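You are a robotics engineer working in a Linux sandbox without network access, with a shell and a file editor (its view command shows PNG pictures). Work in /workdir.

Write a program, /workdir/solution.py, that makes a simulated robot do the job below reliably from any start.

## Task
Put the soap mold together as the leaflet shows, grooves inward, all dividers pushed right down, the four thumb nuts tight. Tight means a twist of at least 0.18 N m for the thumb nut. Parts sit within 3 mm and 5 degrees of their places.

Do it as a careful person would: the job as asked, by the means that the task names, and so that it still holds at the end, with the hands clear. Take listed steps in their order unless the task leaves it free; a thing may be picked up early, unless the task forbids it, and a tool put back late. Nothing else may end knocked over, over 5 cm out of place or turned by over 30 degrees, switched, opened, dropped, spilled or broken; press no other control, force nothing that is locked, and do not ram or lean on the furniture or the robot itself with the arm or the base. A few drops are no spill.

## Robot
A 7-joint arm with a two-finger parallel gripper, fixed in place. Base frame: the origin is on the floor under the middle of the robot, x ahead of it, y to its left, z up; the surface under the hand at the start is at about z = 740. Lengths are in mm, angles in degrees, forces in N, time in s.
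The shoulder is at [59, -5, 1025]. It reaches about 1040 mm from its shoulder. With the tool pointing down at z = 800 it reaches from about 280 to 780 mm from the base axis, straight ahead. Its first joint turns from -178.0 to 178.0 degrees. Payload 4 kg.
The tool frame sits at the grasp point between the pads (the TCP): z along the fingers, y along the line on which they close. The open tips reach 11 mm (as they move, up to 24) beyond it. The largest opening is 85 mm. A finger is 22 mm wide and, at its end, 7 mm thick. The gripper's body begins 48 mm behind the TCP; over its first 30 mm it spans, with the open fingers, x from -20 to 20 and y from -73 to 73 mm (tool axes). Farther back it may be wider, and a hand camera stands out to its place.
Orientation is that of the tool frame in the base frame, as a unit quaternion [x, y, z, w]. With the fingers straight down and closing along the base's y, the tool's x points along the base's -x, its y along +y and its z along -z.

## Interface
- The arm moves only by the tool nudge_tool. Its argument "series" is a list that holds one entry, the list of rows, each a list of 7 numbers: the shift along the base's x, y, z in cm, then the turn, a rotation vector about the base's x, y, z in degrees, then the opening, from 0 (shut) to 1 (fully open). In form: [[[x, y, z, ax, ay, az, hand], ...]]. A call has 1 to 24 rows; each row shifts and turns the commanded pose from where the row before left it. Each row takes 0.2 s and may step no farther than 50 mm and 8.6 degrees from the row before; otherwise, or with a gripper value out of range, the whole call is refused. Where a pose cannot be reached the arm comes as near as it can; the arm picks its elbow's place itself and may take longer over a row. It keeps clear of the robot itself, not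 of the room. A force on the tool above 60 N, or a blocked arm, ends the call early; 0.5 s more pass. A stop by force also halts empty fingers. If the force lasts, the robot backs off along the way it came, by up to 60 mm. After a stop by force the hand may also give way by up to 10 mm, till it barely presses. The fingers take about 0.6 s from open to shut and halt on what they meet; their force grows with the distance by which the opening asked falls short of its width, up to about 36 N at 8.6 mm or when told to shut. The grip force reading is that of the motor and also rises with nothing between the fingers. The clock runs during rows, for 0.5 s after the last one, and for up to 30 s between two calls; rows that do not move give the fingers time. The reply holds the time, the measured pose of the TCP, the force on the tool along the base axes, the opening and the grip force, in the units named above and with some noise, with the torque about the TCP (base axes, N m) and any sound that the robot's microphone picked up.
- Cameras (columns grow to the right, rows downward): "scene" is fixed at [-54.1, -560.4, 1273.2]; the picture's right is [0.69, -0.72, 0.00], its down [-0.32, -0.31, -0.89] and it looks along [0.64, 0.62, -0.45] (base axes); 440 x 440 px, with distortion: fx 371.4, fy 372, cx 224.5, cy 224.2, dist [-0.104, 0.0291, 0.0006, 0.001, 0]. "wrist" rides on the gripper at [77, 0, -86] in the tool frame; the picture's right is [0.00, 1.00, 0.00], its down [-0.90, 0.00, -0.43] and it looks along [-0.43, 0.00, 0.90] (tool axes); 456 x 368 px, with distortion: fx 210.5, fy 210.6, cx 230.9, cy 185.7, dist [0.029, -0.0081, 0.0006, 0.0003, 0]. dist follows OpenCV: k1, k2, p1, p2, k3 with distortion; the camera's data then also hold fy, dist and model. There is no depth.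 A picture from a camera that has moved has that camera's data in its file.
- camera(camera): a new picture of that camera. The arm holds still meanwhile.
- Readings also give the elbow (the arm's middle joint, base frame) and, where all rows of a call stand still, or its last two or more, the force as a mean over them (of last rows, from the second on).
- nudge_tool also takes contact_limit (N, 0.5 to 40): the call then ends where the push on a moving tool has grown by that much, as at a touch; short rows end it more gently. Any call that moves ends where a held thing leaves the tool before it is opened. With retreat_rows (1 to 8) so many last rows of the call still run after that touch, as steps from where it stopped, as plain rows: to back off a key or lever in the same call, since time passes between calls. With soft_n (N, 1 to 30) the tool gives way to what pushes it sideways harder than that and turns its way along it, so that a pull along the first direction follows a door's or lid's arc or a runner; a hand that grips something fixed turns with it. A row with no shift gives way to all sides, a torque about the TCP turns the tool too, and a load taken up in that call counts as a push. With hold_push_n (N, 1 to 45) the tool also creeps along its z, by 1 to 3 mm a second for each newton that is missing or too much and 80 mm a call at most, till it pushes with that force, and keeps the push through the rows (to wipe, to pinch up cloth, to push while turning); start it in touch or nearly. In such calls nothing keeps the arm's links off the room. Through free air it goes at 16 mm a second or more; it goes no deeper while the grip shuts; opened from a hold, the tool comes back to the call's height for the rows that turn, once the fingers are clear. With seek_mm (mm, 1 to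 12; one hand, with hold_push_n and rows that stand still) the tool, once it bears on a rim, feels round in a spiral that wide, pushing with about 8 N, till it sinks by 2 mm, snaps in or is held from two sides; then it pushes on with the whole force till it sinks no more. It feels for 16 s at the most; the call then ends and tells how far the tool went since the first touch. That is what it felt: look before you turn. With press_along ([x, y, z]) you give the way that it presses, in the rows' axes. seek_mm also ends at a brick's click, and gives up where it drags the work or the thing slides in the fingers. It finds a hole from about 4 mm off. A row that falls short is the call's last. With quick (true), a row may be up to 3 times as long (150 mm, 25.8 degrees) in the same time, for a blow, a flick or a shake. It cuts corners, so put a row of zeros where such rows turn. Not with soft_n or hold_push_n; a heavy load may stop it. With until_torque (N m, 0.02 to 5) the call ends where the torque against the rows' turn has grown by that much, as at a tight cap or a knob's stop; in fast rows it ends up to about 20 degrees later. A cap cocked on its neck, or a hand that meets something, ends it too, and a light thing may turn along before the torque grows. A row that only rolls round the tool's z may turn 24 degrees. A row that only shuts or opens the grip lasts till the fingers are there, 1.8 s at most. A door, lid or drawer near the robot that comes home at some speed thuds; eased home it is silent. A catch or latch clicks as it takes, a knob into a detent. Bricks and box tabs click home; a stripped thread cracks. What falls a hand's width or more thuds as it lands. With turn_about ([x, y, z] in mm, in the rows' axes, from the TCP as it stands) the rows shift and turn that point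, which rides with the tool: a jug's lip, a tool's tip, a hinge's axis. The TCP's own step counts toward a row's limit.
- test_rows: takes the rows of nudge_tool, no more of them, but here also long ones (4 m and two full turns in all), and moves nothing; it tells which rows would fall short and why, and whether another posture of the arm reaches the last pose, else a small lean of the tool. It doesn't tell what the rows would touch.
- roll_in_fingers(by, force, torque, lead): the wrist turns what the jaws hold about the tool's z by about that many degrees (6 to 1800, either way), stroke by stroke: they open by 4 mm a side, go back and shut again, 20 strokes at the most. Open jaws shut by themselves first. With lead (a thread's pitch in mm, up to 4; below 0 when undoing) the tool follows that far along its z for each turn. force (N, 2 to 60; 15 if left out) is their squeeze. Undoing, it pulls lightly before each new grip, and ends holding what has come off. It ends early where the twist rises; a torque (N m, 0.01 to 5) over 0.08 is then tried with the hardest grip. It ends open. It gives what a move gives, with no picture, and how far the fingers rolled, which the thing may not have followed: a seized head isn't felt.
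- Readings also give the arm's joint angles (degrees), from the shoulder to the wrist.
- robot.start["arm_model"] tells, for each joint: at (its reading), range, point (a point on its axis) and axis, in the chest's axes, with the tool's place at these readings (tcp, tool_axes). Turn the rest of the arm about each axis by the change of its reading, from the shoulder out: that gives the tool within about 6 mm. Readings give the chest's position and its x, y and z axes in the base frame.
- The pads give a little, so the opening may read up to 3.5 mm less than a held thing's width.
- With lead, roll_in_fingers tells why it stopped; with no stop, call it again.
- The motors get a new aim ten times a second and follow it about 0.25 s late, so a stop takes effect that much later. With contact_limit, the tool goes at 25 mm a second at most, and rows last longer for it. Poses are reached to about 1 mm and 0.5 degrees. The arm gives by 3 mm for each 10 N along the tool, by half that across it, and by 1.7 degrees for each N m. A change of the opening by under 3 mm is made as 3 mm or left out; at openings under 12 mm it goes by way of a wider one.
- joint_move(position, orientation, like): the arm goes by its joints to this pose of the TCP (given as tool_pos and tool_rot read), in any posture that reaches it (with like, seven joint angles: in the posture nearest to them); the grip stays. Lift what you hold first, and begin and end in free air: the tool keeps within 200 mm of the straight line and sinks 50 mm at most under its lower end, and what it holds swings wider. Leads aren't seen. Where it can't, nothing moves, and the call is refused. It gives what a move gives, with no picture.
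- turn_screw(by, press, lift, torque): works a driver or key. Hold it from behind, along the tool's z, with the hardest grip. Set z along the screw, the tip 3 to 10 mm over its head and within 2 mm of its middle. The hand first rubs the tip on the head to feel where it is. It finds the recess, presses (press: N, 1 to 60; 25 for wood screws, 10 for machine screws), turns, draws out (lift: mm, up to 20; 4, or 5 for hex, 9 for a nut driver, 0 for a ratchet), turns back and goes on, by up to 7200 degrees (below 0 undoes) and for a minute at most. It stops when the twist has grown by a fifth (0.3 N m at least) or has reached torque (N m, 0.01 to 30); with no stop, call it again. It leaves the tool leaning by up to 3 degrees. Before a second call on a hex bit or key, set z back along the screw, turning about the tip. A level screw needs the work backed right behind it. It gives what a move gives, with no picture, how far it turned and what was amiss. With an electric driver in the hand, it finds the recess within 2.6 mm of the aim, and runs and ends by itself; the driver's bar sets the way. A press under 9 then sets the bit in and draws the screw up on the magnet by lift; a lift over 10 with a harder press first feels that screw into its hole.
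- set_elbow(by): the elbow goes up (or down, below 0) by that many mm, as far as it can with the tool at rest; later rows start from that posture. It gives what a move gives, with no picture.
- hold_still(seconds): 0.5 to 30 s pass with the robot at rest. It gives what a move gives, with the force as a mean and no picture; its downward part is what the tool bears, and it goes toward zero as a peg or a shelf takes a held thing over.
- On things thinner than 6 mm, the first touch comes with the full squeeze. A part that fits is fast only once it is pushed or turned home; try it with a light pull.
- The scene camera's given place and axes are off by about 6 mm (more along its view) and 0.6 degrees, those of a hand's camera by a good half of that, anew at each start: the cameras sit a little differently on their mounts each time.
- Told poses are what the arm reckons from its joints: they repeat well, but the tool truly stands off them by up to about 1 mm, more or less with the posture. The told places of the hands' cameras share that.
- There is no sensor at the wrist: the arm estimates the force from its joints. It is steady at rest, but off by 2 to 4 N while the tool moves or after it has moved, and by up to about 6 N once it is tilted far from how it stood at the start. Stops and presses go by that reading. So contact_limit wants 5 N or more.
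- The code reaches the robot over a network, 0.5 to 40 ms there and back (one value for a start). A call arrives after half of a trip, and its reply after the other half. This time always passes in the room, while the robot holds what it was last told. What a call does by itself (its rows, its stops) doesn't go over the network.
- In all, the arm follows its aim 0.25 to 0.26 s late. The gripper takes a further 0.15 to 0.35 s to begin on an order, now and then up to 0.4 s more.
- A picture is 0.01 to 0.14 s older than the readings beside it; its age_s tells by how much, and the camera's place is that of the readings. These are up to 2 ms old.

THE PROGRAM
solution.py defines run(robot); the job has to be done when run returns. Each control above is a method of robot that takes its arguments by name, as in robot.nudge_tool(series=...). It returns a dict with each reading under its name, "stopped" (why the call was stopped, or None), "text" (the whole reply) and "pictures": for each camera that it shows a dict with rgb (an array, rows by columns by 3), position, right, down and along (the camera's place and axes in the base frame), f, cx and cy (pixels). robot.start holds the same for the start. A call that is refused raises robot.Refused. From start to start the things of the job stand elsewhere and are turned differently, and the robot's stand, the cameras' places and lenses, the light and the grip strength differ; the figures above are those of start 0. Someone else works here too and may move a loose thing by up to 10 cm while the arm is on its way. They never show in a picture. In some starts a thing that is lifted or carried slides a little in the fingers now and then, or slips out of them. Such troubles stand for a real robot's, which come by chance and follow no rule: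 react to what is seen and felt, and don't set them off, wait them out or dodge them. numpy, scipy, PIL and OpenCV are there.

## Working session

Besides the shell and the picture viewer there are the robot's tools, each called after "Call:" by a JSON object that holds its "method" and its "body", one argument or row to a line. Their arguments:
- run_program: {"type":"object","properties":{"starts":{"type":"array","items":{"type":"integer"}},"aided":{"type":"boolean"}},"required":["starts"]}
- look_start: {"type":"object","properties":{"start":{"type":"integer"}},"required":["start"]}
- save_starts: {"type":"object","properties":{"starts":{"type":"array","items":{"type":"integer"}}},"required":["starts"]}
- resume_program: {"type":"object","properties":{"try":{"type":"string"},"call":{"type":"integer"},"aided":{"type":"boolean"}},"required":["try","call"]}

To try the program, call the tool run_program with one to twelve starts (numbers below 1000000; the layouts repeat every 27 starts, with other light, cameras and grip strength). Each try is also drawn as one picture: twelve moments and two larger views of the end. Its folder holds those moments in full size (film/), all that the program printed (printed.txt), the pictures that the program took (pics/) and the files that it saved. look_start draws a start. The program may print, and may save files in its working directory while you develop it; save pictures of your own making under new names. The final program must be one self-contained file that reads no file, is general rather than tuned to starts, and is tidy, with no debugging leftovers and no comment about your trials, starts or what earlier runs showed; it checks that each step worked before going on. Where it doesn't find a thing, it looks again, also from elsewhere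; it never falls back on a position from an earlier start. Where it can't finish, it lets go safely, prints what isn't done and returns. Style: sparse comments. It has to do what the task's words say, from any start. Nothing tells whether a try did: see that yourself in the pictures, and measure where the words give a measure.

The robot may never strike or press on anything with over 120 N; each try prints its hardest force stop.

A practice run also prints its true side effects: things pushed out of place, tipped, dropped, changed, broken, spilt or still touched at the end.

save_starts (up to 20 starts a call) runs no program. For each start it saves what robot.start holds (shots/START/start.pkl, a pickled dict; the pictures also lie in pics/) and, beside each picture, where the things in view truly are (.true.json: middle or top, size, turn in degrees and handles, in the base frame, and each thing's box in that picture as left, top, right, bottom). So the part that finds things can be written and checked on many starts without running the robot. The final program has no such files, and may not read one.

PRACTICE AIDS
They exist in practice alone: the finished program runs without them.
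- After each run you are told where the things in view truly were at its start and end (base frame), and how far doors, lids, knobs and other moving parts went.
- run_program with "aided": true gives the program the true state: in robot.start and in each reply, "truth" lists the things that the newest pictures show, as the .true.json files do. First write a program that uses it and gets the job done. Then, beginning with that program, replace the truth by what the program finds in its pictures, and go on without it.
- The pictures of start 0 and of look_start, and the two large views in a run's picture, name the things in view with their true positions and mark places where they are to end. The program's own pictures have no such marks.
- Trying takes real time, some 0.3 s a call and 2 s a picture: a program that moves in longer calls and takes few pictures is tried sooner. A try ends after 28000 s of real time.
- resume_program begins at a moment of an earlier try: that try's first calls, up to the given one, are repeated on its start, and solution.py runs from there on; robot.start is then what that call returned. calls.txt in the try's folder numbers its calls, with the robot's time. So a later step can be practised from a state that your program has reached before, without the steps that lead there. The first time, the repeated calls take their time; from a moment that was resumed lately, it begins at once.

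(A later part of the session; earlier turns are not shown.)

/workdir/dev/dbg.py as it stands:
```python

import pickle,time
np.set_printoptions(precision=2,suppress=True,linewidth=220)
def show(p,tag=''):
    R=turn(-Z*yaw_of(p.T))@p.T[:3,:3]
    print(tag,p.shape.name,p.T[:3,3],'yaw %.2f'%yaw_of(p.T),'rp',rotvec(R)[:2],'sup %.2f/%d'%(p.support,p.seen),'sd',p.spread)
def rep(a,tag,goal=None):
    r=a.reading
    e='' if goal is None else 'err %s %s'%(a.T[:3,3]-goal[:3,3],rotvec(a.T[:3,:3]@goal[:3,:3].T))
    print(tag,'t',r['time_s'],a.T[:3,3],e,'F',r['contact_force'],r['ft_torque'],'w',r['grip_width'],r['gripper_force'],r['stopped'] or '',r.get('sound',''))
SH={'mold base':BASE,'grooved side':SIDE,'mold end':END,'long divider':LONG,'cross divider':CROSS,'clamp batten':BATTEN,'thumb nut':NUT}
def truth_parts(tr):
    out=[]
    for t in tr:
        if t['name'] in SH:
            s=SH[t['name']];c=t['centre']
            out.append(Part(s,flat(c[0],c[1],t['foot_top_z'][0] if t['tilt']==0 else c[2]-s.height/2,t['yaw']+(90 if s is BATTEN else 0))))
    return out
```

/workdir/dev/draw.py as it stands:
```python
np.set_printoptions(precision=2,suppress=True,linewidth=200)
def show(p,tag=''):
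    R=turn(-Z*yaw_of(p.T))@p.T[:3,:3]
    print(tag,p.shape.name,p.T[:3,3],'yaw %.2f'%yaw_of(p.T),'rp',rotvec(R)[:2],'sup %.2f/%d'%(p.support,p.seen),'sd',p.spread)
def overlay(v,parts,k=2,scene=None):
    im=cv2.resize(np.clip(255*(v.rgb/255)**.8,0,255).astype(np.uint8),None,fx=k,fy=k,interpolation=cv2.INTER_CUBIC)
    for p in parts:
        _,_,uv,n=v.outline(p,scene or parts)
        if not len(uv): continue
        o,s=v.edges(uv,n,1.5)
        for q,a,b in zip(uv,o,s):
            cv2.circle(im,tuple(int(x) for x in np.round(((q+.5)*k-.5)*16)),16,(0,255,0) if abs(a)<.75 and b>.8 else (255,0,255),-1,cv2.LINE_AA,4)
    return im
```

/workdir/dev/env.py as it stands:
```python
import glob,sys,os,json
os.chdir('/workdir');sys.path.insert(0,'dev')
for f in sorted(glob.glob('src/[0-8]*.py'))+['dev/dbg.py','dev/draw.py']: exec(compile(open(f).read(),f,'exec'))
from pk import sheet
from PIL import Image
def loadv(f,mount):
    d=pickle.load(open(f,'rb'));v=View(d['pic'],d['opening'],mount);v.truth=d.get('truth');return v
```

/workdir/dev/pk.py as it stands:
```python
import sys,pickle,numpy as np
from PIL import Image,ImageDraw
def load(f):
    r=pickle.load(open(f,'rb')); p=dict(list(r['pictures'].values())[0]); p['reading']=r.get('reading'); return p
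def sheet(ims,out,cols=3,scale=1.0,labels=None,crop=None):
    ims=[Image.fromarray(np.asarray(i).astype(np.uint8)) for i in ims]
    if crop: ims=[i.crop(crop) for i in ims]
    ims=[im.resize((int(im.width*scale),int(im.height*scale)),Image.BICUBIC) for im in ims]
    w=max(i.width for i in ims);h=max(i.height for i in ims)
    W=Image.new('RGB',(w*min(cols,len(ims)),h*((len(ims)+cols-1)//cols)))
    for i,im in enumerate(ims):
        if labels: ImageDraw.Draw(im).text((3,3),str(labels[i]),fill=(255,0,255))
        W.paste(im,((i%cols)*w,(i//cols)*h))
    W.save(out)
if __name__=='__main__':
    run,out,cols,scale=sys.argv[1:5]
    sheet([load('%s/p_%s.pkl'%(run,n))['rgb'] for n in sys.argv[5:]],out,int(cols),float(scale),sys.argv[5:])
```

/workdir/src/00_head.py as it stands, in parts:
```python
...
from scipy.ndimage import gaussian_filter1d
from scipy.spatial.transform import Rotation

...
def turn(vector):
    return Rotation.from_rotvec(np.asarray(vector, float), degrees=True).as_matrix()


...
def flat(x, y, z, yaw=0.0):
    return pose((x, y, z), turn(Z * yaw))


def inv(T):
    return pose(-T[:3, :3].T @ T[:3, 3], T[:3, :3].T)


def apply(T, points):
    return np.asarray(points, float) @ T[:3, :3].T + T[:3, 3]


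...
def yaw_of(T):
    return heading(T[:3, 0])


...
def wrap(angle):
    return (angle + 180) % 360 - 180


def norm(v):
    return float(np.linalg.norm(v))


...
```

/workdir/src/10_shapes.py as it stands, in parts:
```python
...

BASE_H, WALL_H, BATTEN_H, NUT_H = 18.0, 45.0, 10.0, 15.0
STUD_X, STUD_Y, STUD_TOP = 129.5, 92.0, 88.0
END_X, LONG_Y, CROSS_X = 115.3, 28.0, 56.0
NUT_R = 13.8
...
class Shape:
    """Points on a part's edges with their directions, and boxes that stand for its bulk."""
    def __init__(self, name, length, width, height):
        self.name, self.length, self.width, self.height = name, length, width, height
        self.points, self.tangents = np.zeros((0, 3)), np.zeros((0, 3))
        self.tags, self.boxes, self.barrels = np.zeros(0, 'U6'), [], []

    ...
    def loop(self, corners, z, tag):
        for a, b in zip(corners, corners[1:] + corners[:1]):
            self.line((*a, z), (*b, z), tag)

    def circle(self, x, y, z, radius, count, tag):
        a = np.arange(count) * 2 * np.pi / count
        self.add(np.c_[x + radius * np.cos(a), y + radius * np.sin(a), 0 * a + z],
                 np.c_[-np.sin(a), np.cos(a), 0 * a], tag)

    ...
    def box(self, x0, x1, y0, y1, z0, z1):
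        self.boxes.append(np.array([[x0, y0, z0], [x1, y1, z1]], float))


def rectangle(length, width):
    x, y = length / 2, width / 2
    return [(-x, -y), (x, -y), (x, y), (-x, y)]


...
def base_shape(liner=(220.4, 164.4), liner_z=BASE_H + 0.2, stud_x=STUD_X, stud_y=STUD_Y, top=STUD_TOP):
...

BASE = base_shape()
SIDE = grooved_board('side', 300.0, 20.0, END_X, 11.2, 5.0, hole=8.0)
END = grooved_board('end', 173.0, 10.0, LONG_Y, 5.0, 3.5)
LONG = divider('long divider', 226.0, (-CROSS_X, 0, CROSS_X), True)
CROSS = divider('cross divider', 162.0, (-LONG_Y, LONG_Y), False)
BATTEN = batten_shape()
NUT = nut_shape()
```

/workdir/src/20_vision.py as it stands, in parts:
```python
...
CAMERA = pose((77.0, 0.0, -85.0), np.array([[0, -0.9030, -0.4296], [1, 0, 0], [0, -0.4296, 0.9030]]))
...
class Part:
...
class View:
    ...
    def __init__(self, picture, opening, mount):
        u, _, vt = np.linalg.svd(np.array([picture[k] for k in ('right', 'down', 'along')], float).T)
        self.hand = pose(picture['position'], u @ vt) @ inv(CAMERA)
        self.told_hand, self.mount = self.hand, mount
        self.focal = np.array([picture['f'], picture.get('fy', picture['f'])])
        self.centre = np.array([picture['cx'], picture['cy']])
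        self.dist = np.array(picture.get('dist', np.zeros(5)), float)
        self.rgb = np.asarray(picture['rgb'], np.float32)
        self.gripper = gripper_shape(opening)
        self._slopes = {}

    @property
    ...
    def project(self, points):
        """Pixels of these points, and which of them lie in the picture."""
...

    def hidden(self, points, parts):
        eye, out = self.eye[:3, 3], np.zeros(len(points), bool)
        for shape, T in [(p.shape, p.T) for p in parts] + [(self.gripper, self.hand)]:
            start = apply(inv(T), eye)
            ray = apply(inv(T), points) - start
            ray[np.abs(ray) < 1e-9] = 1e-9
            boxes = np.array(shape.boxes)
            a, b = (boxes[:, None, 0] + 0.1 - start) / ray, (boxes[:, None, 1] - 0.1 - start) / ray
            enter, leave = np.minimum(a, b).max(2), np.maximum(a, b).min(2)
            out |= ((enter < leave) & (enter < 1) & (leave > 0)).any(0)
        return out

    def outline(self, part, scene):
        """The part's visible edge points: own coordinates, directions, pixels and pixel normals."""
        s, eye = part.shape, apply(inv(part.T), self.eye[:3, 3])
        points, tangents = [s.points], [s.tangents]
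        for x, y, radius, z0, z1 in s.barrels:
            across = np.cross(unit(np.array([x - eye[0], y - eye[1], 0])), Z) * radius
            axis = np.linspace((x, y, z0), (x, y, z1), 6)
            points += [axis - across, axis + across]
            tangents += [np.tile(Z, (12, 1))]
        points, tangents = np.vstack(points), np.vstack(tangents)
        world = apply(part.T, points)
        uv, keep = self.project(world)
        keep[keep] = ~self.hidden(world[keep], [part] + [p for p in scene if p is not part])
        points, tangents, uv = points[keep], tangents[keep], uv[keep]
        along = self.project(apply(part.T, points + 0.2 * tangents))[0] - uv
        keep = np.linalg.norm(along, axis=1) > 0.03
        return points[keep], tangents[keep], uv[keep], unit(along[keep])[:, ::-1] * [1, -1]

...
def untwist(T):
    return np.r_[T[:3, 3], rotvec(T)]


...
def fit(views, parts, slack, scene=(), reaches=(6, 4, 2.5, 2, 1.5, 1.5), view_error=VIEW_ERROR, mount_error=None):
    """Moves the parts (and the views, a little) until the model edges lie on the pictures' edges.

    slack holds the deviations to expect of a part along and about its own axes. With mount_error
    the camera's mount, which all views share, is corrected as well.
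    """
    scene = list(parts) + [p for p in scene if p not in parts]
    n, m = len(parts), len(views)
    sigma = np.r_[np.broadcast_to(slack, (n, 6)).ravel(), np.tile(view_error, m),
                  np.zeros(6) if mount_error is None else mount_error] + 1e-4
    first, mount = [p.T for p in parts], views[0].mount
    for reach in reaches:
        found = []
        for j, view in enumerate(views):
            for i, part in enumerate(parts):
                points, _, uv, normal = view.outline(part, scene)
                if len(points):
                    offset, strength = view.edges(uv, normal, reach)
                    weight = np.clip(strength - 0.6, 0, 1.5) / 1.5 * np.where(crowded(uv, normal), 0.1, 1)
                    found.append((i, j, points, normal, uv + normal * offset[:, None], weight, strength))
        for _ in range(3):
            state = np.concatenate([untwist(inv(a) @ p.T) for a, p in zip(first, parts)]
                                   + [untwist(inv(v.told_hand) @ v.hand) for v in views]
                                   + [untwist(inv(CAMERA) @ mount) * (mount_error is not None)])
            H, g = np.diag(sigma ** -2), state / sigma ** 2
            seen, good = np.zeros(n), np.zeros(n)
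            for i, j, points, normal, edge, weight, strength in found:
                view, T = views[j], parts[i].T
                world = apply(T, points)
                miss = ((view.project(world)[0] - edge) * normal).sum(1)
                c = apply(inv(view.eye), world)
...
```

View /workdir/v/a.png

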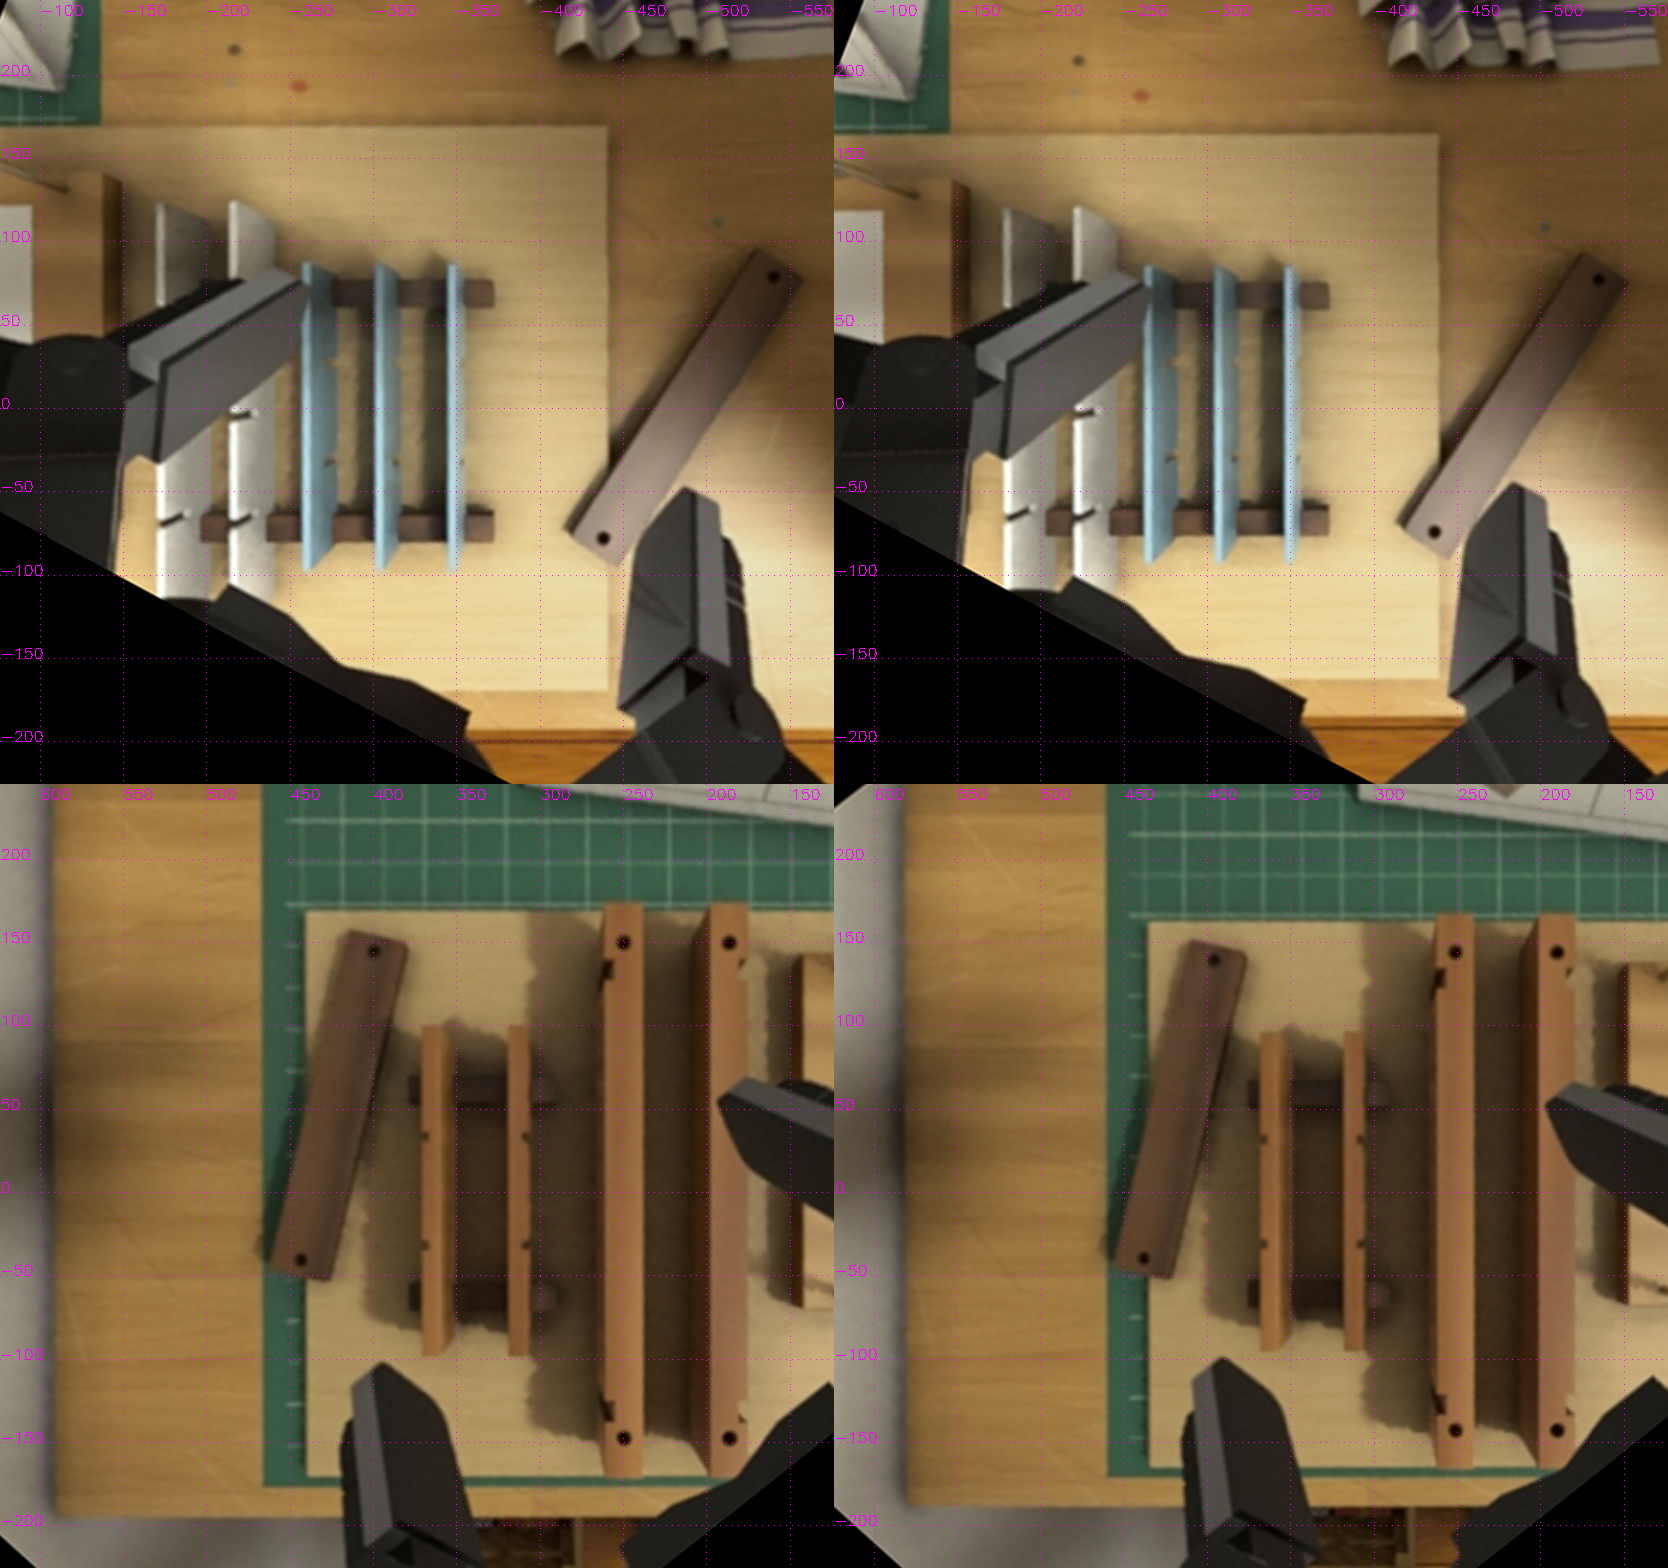

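```bash
cd /workdir
python3 - <<'E'
s=open('/workdir/src/10_shapes.py').read()
s=s.replace("BASE_H, WALL_H, BATTEN_H, NUT_H = 18.0, 45.0, 10.0, 15.0\n","TABLE_Z, BOARD_Z = 740.0, 749.0\nBASE_H, WALL_H, BATTEN_H, NUT_H = 18.0, 45.0, 10.0, 15.0\n")
s=s.replace("BASE = base_shape()\n",'''def board_shape():
    s, top = Shape('board', 880.0, 340.0, BOARD_Z - TABLE_Z), BOARD_Z - TABLE_Z
    s.loop(rectangle(s.length, s.width), top, 'top')
    s.box(-440, 440, -170, 170, 0, top)
    for x0, x1, y in ((180, 372, 68), (180, 372, -68), (-375, -290, 60), (-375, -290, -60)):
        s.box(x0, x1, y - 8, y + 8, top, top + 13)
    return s


BOARD = board_shape()
BASE = base_shape()
''')
open('/workdir/src/10_shapes.py','w').write(s)
E
cat > dev/t4.py <<'E'
exec(open('/workdir/dev/env.py').read())
C={}
for s in range(12):
    mount=CAMERA.copy();V=[loadv('runs/010_start%d/d_%s.pkl'%(s,k),mount) for k in 's0 s1 s2 s3 s4 s5 c0 c1 c2'.split()]
    tr={}
    for v in V:
        for t in v.truth: tr[(t['name'],tuple(t['centre']))]=t
    W=truth_parts(tr.values());P=[p for p in W if p.shape not in(NUT,BATTEN)]
    fit(V,P,(1,1,.3,.1,.1,.5),W,reaches=(8,5,3,2),mount_error=(4,4,4,.5,.5,.5))
    b=[p for p in W if p.shape is LONG][0].T
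    row={}
    def samp(name,pts,scene):
        for v in V:
            uv,ok=v.project(pts);ok&=~v.hidden(pts,scene)
            if ok.sum()>3: row.setdefault(name,[]).append(np.median(cv2.remap(v.rgb,uv[ok][None].astype(np.float32),None,1)[0],0))
    for p in W:
        sh=p.shape;L=sh.length*.35
        pts=np.c_[np.linspace(-L,L,12),np.zeros(12),np.full(12,sh.height+.3)]
        samp(sh.name,apply(p.T,pts),W)
        if sh is BASE:
            samp('basewood',apply(p.T,np.c_[np.full(12,135),np.linspace(-60,60,12),np.full(12,19)]),W)
    samp('board',np.c_[np.full(12,b[0,3]-135),np.linspace(-180,-60,12)+b[1,3],np.full(12,749.5)],W)
    samp('table',np.c_[np.linspace(-100,150,12)+b[0,3],np.full(12,b[1,3]-320),np.full(12,749.5)],W)
    for k,v in row.items(): C.setdefault(k,[]).extend(v)
for k,v in C.items():
    v=np.array(v)+4;f=np.c_[np.log(v[:,1]/v[:,0]),np.log(v[:,2]/v[:,1]),v.mean(1)]
    print('%-14s'%k,len(v),*[np.percentile(f[:,i],[2,15,50,85,98]) for i in range(3)])
E
time python3 dev/t4.py
```

```text
base           81 [-0.07 -0.05 -0.02  0.03  0.05] [-0.09 -0.08 -0.05 -0.    0.  ] [196.05 213.88 227.81 243.55 257.36]
basewood       77 [-0.35 -0.3  -0.24 -0.19 -0.15] [-0.57 -0.5  -0.45 -0.36 -0.24] [104.1  134.67 155.56 172.66 187.57]
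side           82 [-0.49 -0.46 -0.4  -0.35 -0.32] [-0.63 -0.59 -0.53 -0.47 -0.4 ] [ 73.53  88.41 106.68 120.02 136.83]
end            43 [-0.48 -0.45 -0.41 -0.37 -0.34] [-0.63 -0.58 -0.54 -0.51 -0.46] [ 73.66  89.43 101.07 111.03 122.93]
long divider   101 [-0.11 -0.06 -0.03  0.01  0.04] [-0.16 -0.08 -0.04 -0.01  0.  ] [ 74.95 173.46 227.45 246.43 255.64]
batten         47 [-0.38 -0.35 -0.29 -0.25 -0.19] [-0.38 -0.33 -0.29 -0.21 -0.14] [ 51.83  62.7   78.52 124.7  167.61]
cross divider  118 [-0.01  0.07  0.13  0.18  0.22] [-0.12 -0.    0.04  0.06  0.1 ] [ 68.49 177.1  200.62 221.07 228.62]
nut            258 [-0.11 -0.07 -0.01  0.05  0.09] [-0.15 -0.08 -0.03  0.04  0.07] [ 37.63  47.49  59.81  81.06 103.44]
board          42 [-0.19 -0.16 -0.09 -0.04  0.  ] [-0.37 -0.33 -0.26 -0.21 -0.18] [179.95 197.73 213.01 228.31 243.25]
table          33 [-0.37 -0.34 -0.29 -0.21 -0.16] [-0.6  -0.56 -0.51 -0.42 -0.4 ] [ 70.49  90.48 109.32 152.73 190.68]
real	0m18.902s
user	0m20.965s
sys	0m0.251s
```

```bash
cd /workdir && cat > src/30_search.py <<'E'


# ---------------------------------------------------------------- searching

CELL = 2.0
WORK_AREA = (280.0, -600.0, 960.0, 800.0)
# log(green / red), log(blue / green), least and greatest brightness
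COLOURS = {BASE: (-0.02, -0.04, 150, 999), SIDE: (-0.41, -0.53, 45, 170), END: (-0.41, -0.53, 45, 170),
           LONG: (-0.03, -0.07, 110, 999), CROSS: (0.16, 0.06, 70, 999), BATTEN: (-0.29, -0.27, 25, 190),
           NUT: (-0.02, -0.04, 0, 115)}


def likeness(rgb, shape):
    warm, yellow, darkest, lightest = COLOURS[shape]
    r, g, b = cv2.split(cv2.log(rgb + 4))
    light = rgb.mean(2)
    return (np.exp(-((g - r - warm) / 0.16) ** 2 - ((b - g - yellow) / 0.18) ** 2)
            * np.clip(np.minimum(light - darkest, lightest - light) / 20 + 1, 0, 1))


class Plan:
    """The views laid into one level plane: where they agree on edges and on a part's colour."""

    def __init__(self, views, shape, z, area):
        self.corner = np.array(area[:2])
        x, y = np.meshgrid(*[np.arange(a, b, 4 * CELL) + 2 * CELL for a, b in zip(area, area[2:])], indexing='ij')
        grid, size = np.stack([x, y, 0 * x + z], -1), (4 * x.shape[1], 4 * x.shape[0])
        total, count = np.zeros((3, *size[::-1]), np.float32), 1e-3
        for view in views:
            uv, seen = view.project(grid)
            seen[seen] = ~view.hidden(grid[seen], [])
            if not seen.any():
                continue
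            seen = cv2.resize(seen.astype(np.float32), size) > 0.9
            rgb = cv2.remap(view.soft, cv2.resize(uv.astype(np.float32), size), None, cv2.INTER_LINEAR)
            gx, gy = (cv2.Sobel(cv2.log(rgb + 12), -1, *d, scale=1 / 8) for d in ((0, 1), (1, 0)))
            xx, yy, xy = (cv2.GaussianBlur(cv2.transform(m, np.ones((1, 3))), (3, 3), 0)
                          for m in (gx * gx, gy * gy, gx * gy))
            total += np.array([(yy - xx) / (xx + yy + 0.004), -2 * xy / (xx + yy + 0.004), likeness(rgb, shape)]) * seen
            count = count + seen.astype(np.float32)
        self.margin = int((shape.length / 2 + 30) / CELL)
        self.cos, self.sin, self.colour = np.pad(total / count, [(0, 0)] + [(self.margin,) * 2] * 2)
        self.size = total.shape[1:]

    def mean(self, layer, offsets):
        """For each cell, the mean of the layer at these offsets from it."""
        out = np.zeros(self.size, np.float32)
        for i, j in np.round(np.asarray(offsets) / CELL).astype(int) + self.margin:
            out += layer[i:i + self.size[0], j:j + self.size[1]]
        return out / len(offsets)

    def peaks(self, score, count, least, apart):
        for _ in range(count):
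            cell = np.unravel_index(score.argmax(), score.shape)
            if score[cell] < least:
                return
            yield cell, self.corner + (np.array(cell) + 0.5) * CELL
            cv2.circle(score, (int(cell[1]), int(cell[0])), int(apart / CELL), 0, -1)

    def rectangles(self, length, width, count):
        """Middles and headings of the best matches to a rectangle."""
        along, across = np.linspace(-0.5, 0.5, 10) * (length - 8), np.array([-0.3, 0.3]) * width
        flanks = [(u, s * width / 2) for u in along for s in (-1, 1)]
        tips = [(s * length / 2, v) for v in across for s in (-1, 1)]
        beyond = [(s * (length / 2 + 10), v) for v in across for s in (-1, 1)]
        face = [(u, across[i % 2] * (width > 8)) for i, u in enumerate(along)]
        best, yaws = np.zeros(self.size, np.float32), np.zeros(self.size, np.float32)
        for yaw in np.linspace(0, 180, int(length / 3), endpoint=False):
            R, a = turn(Z * yaw)[:2, :2].T, np.radians(2 * yaw)
            edge = self.cos * np.float32(np.cos(a)) + self.sin * np.float32(np.sin(a))
            score = (np.maximum(self.mean(edge, flanks @ R) - 0.15 * self.mean(edge, tips @ R), 0)
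                     * (self.mean(self.colour, face @ R) - 0.15 * self.mean(self.colour, beyond @ R)))
            yaws[score > best] = yaw
            best = np.maximum(best, score)
        return [(*xy, yaws[cell]) for cell, xy in self.peaks(best, count, 0.12, 24)]

    def discs(self, radius, count):
        ring = np.c_[np.cos(np.arange(12) * np.pi / 6), np.sin(np.arange(12) * np.pi / 6)]
        inside = self.mean(self.colour, np.r_[ring[::2] * 0.4 * radius, ring * 0.7 * radius])
        score = inside - 1.2 * self.mean(self.colour, ring * (radius + 12))
        return [(*xy, 0.0) for _, xy in self.peaks(score, count, 0.2, 1.7 * radius)]
E
python3 - <<'E'
s=open('/workdir/src/20_vision.py').read()
s=s.replace("        self._slopes = {}\n","        self.soft = cv2.GaussianBlur(self.rgb, (3, 3), 0.6)\n")
open('/workdir/src/20_vision.py','w').write(s)
E
cat > dev/t5.py <<'E'
exec(open('/workdir/dev/env.py').read())
cv2.setNumThreads(1)
T={}
for s in range(12):
    mount=CAMERA.copy();V=[loadv('runs/010_start%d/d_%s.pkl'%(s,k),mount) for k in 's0 s1 s2 s3 s4 s5 c0 c1 c2'.split()]
    tr={}
    for v in V:
        for t in v.truth: tr[(t['name'],tuple(t['centre']))]=t
    W=truth_parts(tr.values());out=[]
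    for sh,z,n in((BASE,767,3),(SIDE,794,6),(END,794,8),(LONG,794,6),(CROSS,794,7),(BATTEN,755,6),(NUT,757,10)):
        t=time.time();pl=Plan(V,sh,z,WORK_AREA)
        c=pl.discs(NUT_R,n) if sh is NUT else pl.rectangles(*((220.4,164.4) if sh is BASE else (sh.length,sh.width)),n)
        T[sh.name]=time.time()-t
        o=''
        for x,y,yaw in c:
            p=min((p for p in W if p.shape is sh),key=lambda p:norm(p.T[:2,3]-[x,y]));d=apply(inv(p.T),[x,y,p.T[2,3]]);e=wrap(2*(yaw-yaw_of(p.T)))/2
            o+='(%d,%d,%d)'%(d[0],d[1],e*(sh is not NUT)) if norm(d)<22 else 'x'
        out.append(sh.name[:2]+':'+o)
    print(s,*out)
print(T)
E
time OMP_NUM_THREADS=1 python3 dev/t5.py
```

```text
0 ba:(-5,0,0)x(19,0,0) si:(-2,4,0)(21,5,0)x(0,-5,0)xx en:(-2,2,-1)(3,-3,-1)xxxxxx lo:xxxx(2,4,-1)x cr:(0,2,-1)(0,3,-1)(4,2,-1)xx(-19,5,-1)x ba:(-10,5,0)x(14,5,-2)x(-6,-2,-1)x nu:(-3,2,0)(3,-1,0)(1,3,0)(-2,-7,0)xxxxxx
1 ba:(1,-1,1)xx si:(-1,1,-1)x(2,-1,0)xxx en:(-2,-2,0)(2,1,0)xxxxxx lo:(-2,-1,0)(0,1,0)xxxx cr:(0,1,0)(0,1,0)(0,1,0)xxxx ba:(-7,1,-2)(2,-1,0)xx(16,0,-4)x nu:(0,1,0)(0,0,0)(-4,-1,0)xxx(-3,0,0)xxx
2 ba:(3,2,0)(-20,1,2)x si:(-13,5,0)(11,7,0)(3,-6,0)xxx en:(-2,3,0)(4,-4,0)xxxxxx lo:(0,4,-2)(4,6,-2)xxxx cr:(0,2,0)(2,4,0)(3,4,0)xxxx ba:(3,3,0)(0,4,0)xxxx nu:(-6,-2,0)(-2,1,0)(-4,0,0)xxx(2,4,0)xxx
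3 ba:(0,-2,0)xx si:(-5,0,2)(3,-3,0)(20,1,2)xxx en:(3,2,-1)(-4,0,-1)xxxxxx lo:xxxxxx cr:(-1,1,-1)(-2,3,-4)(0,0,2)xxxx ba:(1,4,0)(2,-4,2)xxxx nu:(-2,0,0)(-3,0,0)(1,0,0)(-1,0,0)xxxxxx
4 ba:(0,2,1)xx si:(-2,-6,0)xxxxx en:(6,3,0)(-6,-4,0)xxxxxx lo:xxxxxx cr:(4,5,0)x(-10,11,3)(0,5,0)xxx ba:(5,11,1)xxxx(10,-2,0) nu:(2,-2,0)(0,1,0)(0,0,0)xxxxx(-6,-2,0)x
5 ba:(1,1,1)xx si:(2,-1,0)x(-2,-1,0)xxx en:(2,-2,0)(-2,1,0)xxxxxx lo:(0,-1,0)(2,-1,0)xxxx cr:(0,-1,0)(0,-1,0)(0,1,0)xxxx ba:(0,-2,0)xxx(-5,-3,2)x nu:(-2,1,0)(2,2,0)x(-1,0,0)xxx(-1,4,0)xx
6 ba:(0,-2,1)xx si:(-4,-3,0)(4,0,0)xxxx en:(-4,-11,0)(4,8,3)xxxxxx lo:(-5,2,0)(-5,0,0)xxxx cr:(-5,0,0)(-5,0,0)(-5,0,0)xxxx ba:(-4,2,-1)(2,-5,-2)(19,1,-1)xxx nu:xx(-2,2,0)(0,-1,0)(1,1,0)xxx(0,0,0)x
7 ba:(3,-3,-1)xx si:(-4,-6,0)(6,5,0)(20,-4,0)x(-18,3,0)x en:(4,5,0)(-4,-14,0)xxxxxx lo:(-6,1,0)(-6,1,0)xxxx cr:(-8,-1,0)(-8,1,0)(-8,-1,0)(20,1,0)x(20,-1,0)(20,-1,0) ba:(-10,3,-1)(4,6,0)x(15,3,1)xx nu:x(-4,-2,0)(0,-5,0)(5,4,0)(5,0,0)xxxxx
8 ba:(1,-1,1)xx si:(0,0,0)xxxx(19,0,2) en:(2,1,0)(0,-2,0)xxxxxx lo:x(-4,-1,-2)x(-4,-3,-2)(20,-3,-2)x cr:(-4,-1,0)(-4,-3,0)x(0,1,0)xxx ba:(5,-2,-3)(1,-2,-1)xx(-18,0,0)x nu:(0,0,0)(0,1,0)(-1,1,0)(1,-1,0)xxxxxx
9 ba:(-1,1,1)xx si:(0,0,0)(0,-3,0)xxxx en:(4,-1,0)(-2,0,0)xxxxxx lo:(0,-1,0)(0,1,0)xxxx cr:(0,1,0)(0,1,0)(0,1,0)xxxx ba:(1,-1,0)(-1,-1,2)xxxx nu:(0,0,0)x(1,2,0)(0,2,0)x(-1,1,0)xxxx
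10 ba:(-4,-1,0)(21,0,0)x si:(-16,4,0)(17,5,0)(8,-7,0)x(-17,-8,0)x en:(8,-1,-1)(-4,-1,2)xxxxxx lo:xxx(-2,0,0)xx cr:(-3,0,-1)(-4,0,-1)(-4,1,-1)xxxx ba:(-7,3,0)(-15,3,0)(8,4,0)xxx nu:(-2,0,0)(0,1,0)(-3,1,0)xxxxxxx
11 ba:(0,0,0)xx si:(1,-2,0)(0,1,0)xxxx en:(0,0,-1)(0,0,-1)xxxxxx lo:(0,-1,-1)(0,0,-1)xxxx cr:(-1,0,-1)(-2,0,-1)(-1,0,-1)xxxx ba:(1,0,-2)(1,2,1)xxxx nu:(0,0,0)(-3,0,0)(0,0,0)(0,0,0)xxxxxx
{'base': 0.2905271053314209, 'side': 0.3614354133605957, 'end': 0.2659306526184082, 'long divider': 0.30890727043151855, 'cross divider': 0.2605750560760498, 'batten': 0.2944061756134033, 'nut': 0.12932777404785156}
real	0m24.322s
user	0m24.088s
sys	0m0.216s
```

```bash
cd /workdir && python3 - <<'E'
s=open('/workdir/src/20_vision.py').read()
s=s.replace("        self.told_hand, self.mount = self.hand, mount\n","        self.mount = mount\n")
s=s.replace("    first, mount = [p.T for p in parts], views[0].mount\n","    first, told, mount = [p.T for p in parts], [v.hand for v in views], views[0].mount\n")
s=s.replace("[untwist(inv(v.told_hand) @ v.hand) for v in views]","[untwist(inv(a) @ v.hand) for a, v in zip(told, views)]")
i=s.index("    def hidden(");j=s.index("    def outline(")
s=s[:i]+'''    def hidden(self, points, parts):
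        eye, out = self.eye[:3, 3], np.zeros(len(points), bool)
        for shape, T in [(p.shape, p.T) for p in parts] + [(self.gripper, self.hand)] if len(points) else ():
            start, ends = (eye - T[:3, 3]) @ T[:3, :3], (points - T[:3, 3]) @ T[:3, :3]
            low, high = shape.boxes[:, 0] + 0.1, shape.boxes[:, 1] - 0.1
            if ((np.maximum(start, ends.max(0)) < low.min(0)) | (np.minimum(start, ends.min(0)) > high.max(0))).any():
                continue
            ray = (ends - start + 1e-9).T[:, None]
            a, b = (low - start).T[..., None] / ray, (high - start).T[..., None] / ray
            enter, leave = np.minimum(a, b).max(0), np.maximum(a, b).min(0)
            out |= ((enter < leave) & (enter < 1) & (leave > 0)).any(0)
        return out

'''+s[j:]
open('/workdir/src/20_vision.py','w').write(s)
s=open('/workdir/src/10_shapes.py').read()
s=s.replace("self.tags, self.boxes, self.barrels = np.zeros(0, 'U6'), [], []","self.tags, self.boxes, self.barrels = np.zeros(0, 'U6'), np.zeros((0, 2, 3)), []")
s=s.replace("self.boxes.append(np.array([[x0, y0, z0], [x1, y1, z1]], float))","self.boxes = np.r_[self.boxes, [[[x0, y0, z0], [x1, y1, z1]]]]")
open('/workdir/src/10_shapes.py','w').write(s)
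s=open('/workdir/src/00_head.py').read()
print(s.count('Rotation'))
E
cat > dev/t6.py <<'E'
exec(open('/workdir/dev/env.py').read())
cv2.setNumThreads(1)
Z6=np.zeros(6)
for s in range(12):
    t0=time.time()
    mount=CAMERA.copy();V=[loadv('runs/010_start%d/d_%s.pkl'%(s,k),mount) for k in 's0 s1 s2 s3 s4 s5 c0 c1 c2'.split()]
    tr={}
    for v in V:
        for t in v.truth: tr[(t['name'],tuple(t['centre']))]=t
    W=truth_parts(tr.values());out=[]
    x,y,yaw=Plan(V,BASE,767,WORK_AREA).rectangles(220.4,164.4,1)[0];base=Part(BASE,flat(x,y,749,yaw))
    fit(V[2:4]+V[6:],[base],(20,20,.3,.2,.2,10),reaches=(10,7,4,3,2,1.5,1.5),mount_error=(4,4,4,.5,.5,.5));out.append('B%.2f'%base.support)
    known=[base]
    for sh,z,n in((SIDE,794,5),(END,794,4),(LONG,794,4),(CROSS,794,5),(BATTEN,755,5),(NUT,757,8)):
        pl=Plan(V,sh,z,WORK_AREA)
        c=pl.discs(NUT_R,n) if sh is NUT else pl.rectangles(sh.length,sh.width,n)
        o=''
        for x,y,yaw in c:
            q=Part(sh,flat(x,y,z-sh.height+(7 if sh is NUT else 0),yaw))
            fit(V,[q],(10,10,5,10,10,5) if sh in(NUT,BATTEN) else (10,10,3,1,1,5),known,reaches=(4,2.5,2,1.5),view_error=Z6)
            p=min((p for p in W if p.shape is sh),key=lambda p:norm(p.T[:2,3]-q.T[:2,3]));d=norm(p.T[:2,3]-q.T[:2,3])
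            o+=('[%d]'%d if d<22 else 'x')+'%d '%(100*q.support)
            if q.support>.6 and d<5: known.append(q)
        out.append(sh.name[:2]+':'+o)
    print(s,*out,'%.1fs'%(time.time()-t0))
E
time OMP_NUM_THREADS=1 python3 dev/t6.py
```

```text
3
0 B0.77 si:[1]81 [0]69 x64 x64 x57  en:[2]81 [0]75 x37 x28  lo:x54 [1]76 [1]75 x51  cr:[1]77 [1]75 [0]77 x55 x54  ba:[19]49 [6]68 x44 [1]85 x54  nu:[1]74 [0]76 [0]72 [2]72 x46 x24 x28 x30  4.0s
1 B0.76 si:[2]79 [20]67 [1]69 x57 x36  en:[2]81 [2]74 x0 x0  lo:[0]75 [0]75 x38 [21]53  cr:[1]76 [0]68 [1]71 x63 x51  ba:[2]70 [1]85 x53 x37 [17]50  nu:[0]71 [1]76 [0]61 x35 x43 [2]46 x36 x39  4.1s
2 B0.82 si:[0]76 [1]79 x62 x48 x69  en:[1]77 [6]62 x41 x33  lo:[2]49 [2]75 x22 x25  cr:[3]66 [1]76 [3]80 x52 x57  ba:[1]80 [1]73 x37 x59 x36  nu:[1]71 [1]78 [1]78 x41 x42 [0]48 x30 x20  3.9s
3 B0.79 si:[1]64 [1]74 x58 x60 x59  en:[9]53 [2]57 [14]46 x32  lo:[2]77 [3]80 x26 x59  cr:[2]73 [3]75 [2]79 x59 x60  ba:[3]82 [1]98 [21]54 x59 x43  nu:[2]79 [1]80 [1]76 [1]68 x30 x23 x37 x36  4.0s
4 B0.78 si:[1]69 [1]78 x62 x45 x53  en:[2]69 [3]75 x41 x32  lo:[0]69 [0]70 x57 x52  cr:[2]63 [0]72 [1]90 x60 x46  ba:[0]87 [1]78 x48 x51 x60  nu:[0]76 [1]75 [3]74 x35 x26 x16 [2]42 x35  4.2s
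5 B0.75 si:[0]58 [0]70 x48 x45 x48  en:[1]68 [1]68 x47 x36  lo:[1]63 [1]62 x53 x41  cr:[2]70 [2]75 [2]74 x62 x53  ba:[1]71 x28 x42 x25 [1]68  nu:[1]58 [1]79 [0]61 x30 x36 [1]43 x39 x26  4.1s
6 B0.76 si:[1]82 [1]81 x70 x63 x32  en:[2]68 [7]39 x28 x100  lo:[1]69 [2]69 x34 x64  cr:[2]66 [2]75 [1]72 x34 x26  ba:[6]83 [0]79 x64 x59 x31  nu:x29 x31 x27 x31 x21 x20 x25 x35  3.7s
7 B0.75 si:[2]65 [1]69 [19]65 x61 x58  en:[1]71 [9]52 x52 x53  lo:[2]73 [2]49 x30 x28  cr:[2]64 [2]73 [2]68 x63 x52  ba:[2]79 [1]85 x56 x44 [20]59  nu:[2]69 [1]72 x20 [1]73 x36 [1]48 x44 x52  3.8s
8 B0.74 si:[0]62 x58 [0]65 x50 x47  en:[0]71 [0]75 x24 x42  lo:[2]60 [1]63 x26 x35  cr:[0]63 [2]51 [1]67 x34 x38  ba:[0]76 [6]42 x45 x43 x34  nu:[1]68 [1]72 [1]73 x27 [1]68 x25 x19 x33  3.8s
9 B0.75 si:[0]75 [1]76 x60 x34 [20]68  en:[1]76 [1]86 x50 x64  lo:[1]77 [1]84 x24 x26  cr:[0]81 [1]83 [0]88 x58 x65  ba:[1]83 [2]66 x35 x37 [21]70  nu:[0]77 x53 [1]77 [2]53 [2]56 x25 x18 x61  3.7s
10 B0.76 si:[1]59 [2]83 x53 x46 x57  en:[1]70 [1]70 x44 [19]41  lo:[1]76 [2]58 x21 x25  cr:[1]72 [1]64 [1]75 x49 x53  ba:[4]63 [5]60 x57 x35 [17]58  nu:[2]72 [1]69 [1]76 x24 x33 x22 x34 x31  3.5s
11 B0.76 si:[1]64 [0]68 x51 x45 x57  en:[1]81 [1]72 x21 x50  lo:[2]66 [1]69 x45 x23  cr:[2]71 [2]66 [1]59 x44 x54  ba:[1]78 [1]70 x43 [20]66 x33  nu:[0]71 [0]47 [1]65 [0]74 x24 x21 x34 x22  3.8s
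real	0m46.760s
user	0m46.537s
sys	0m0.190s
```

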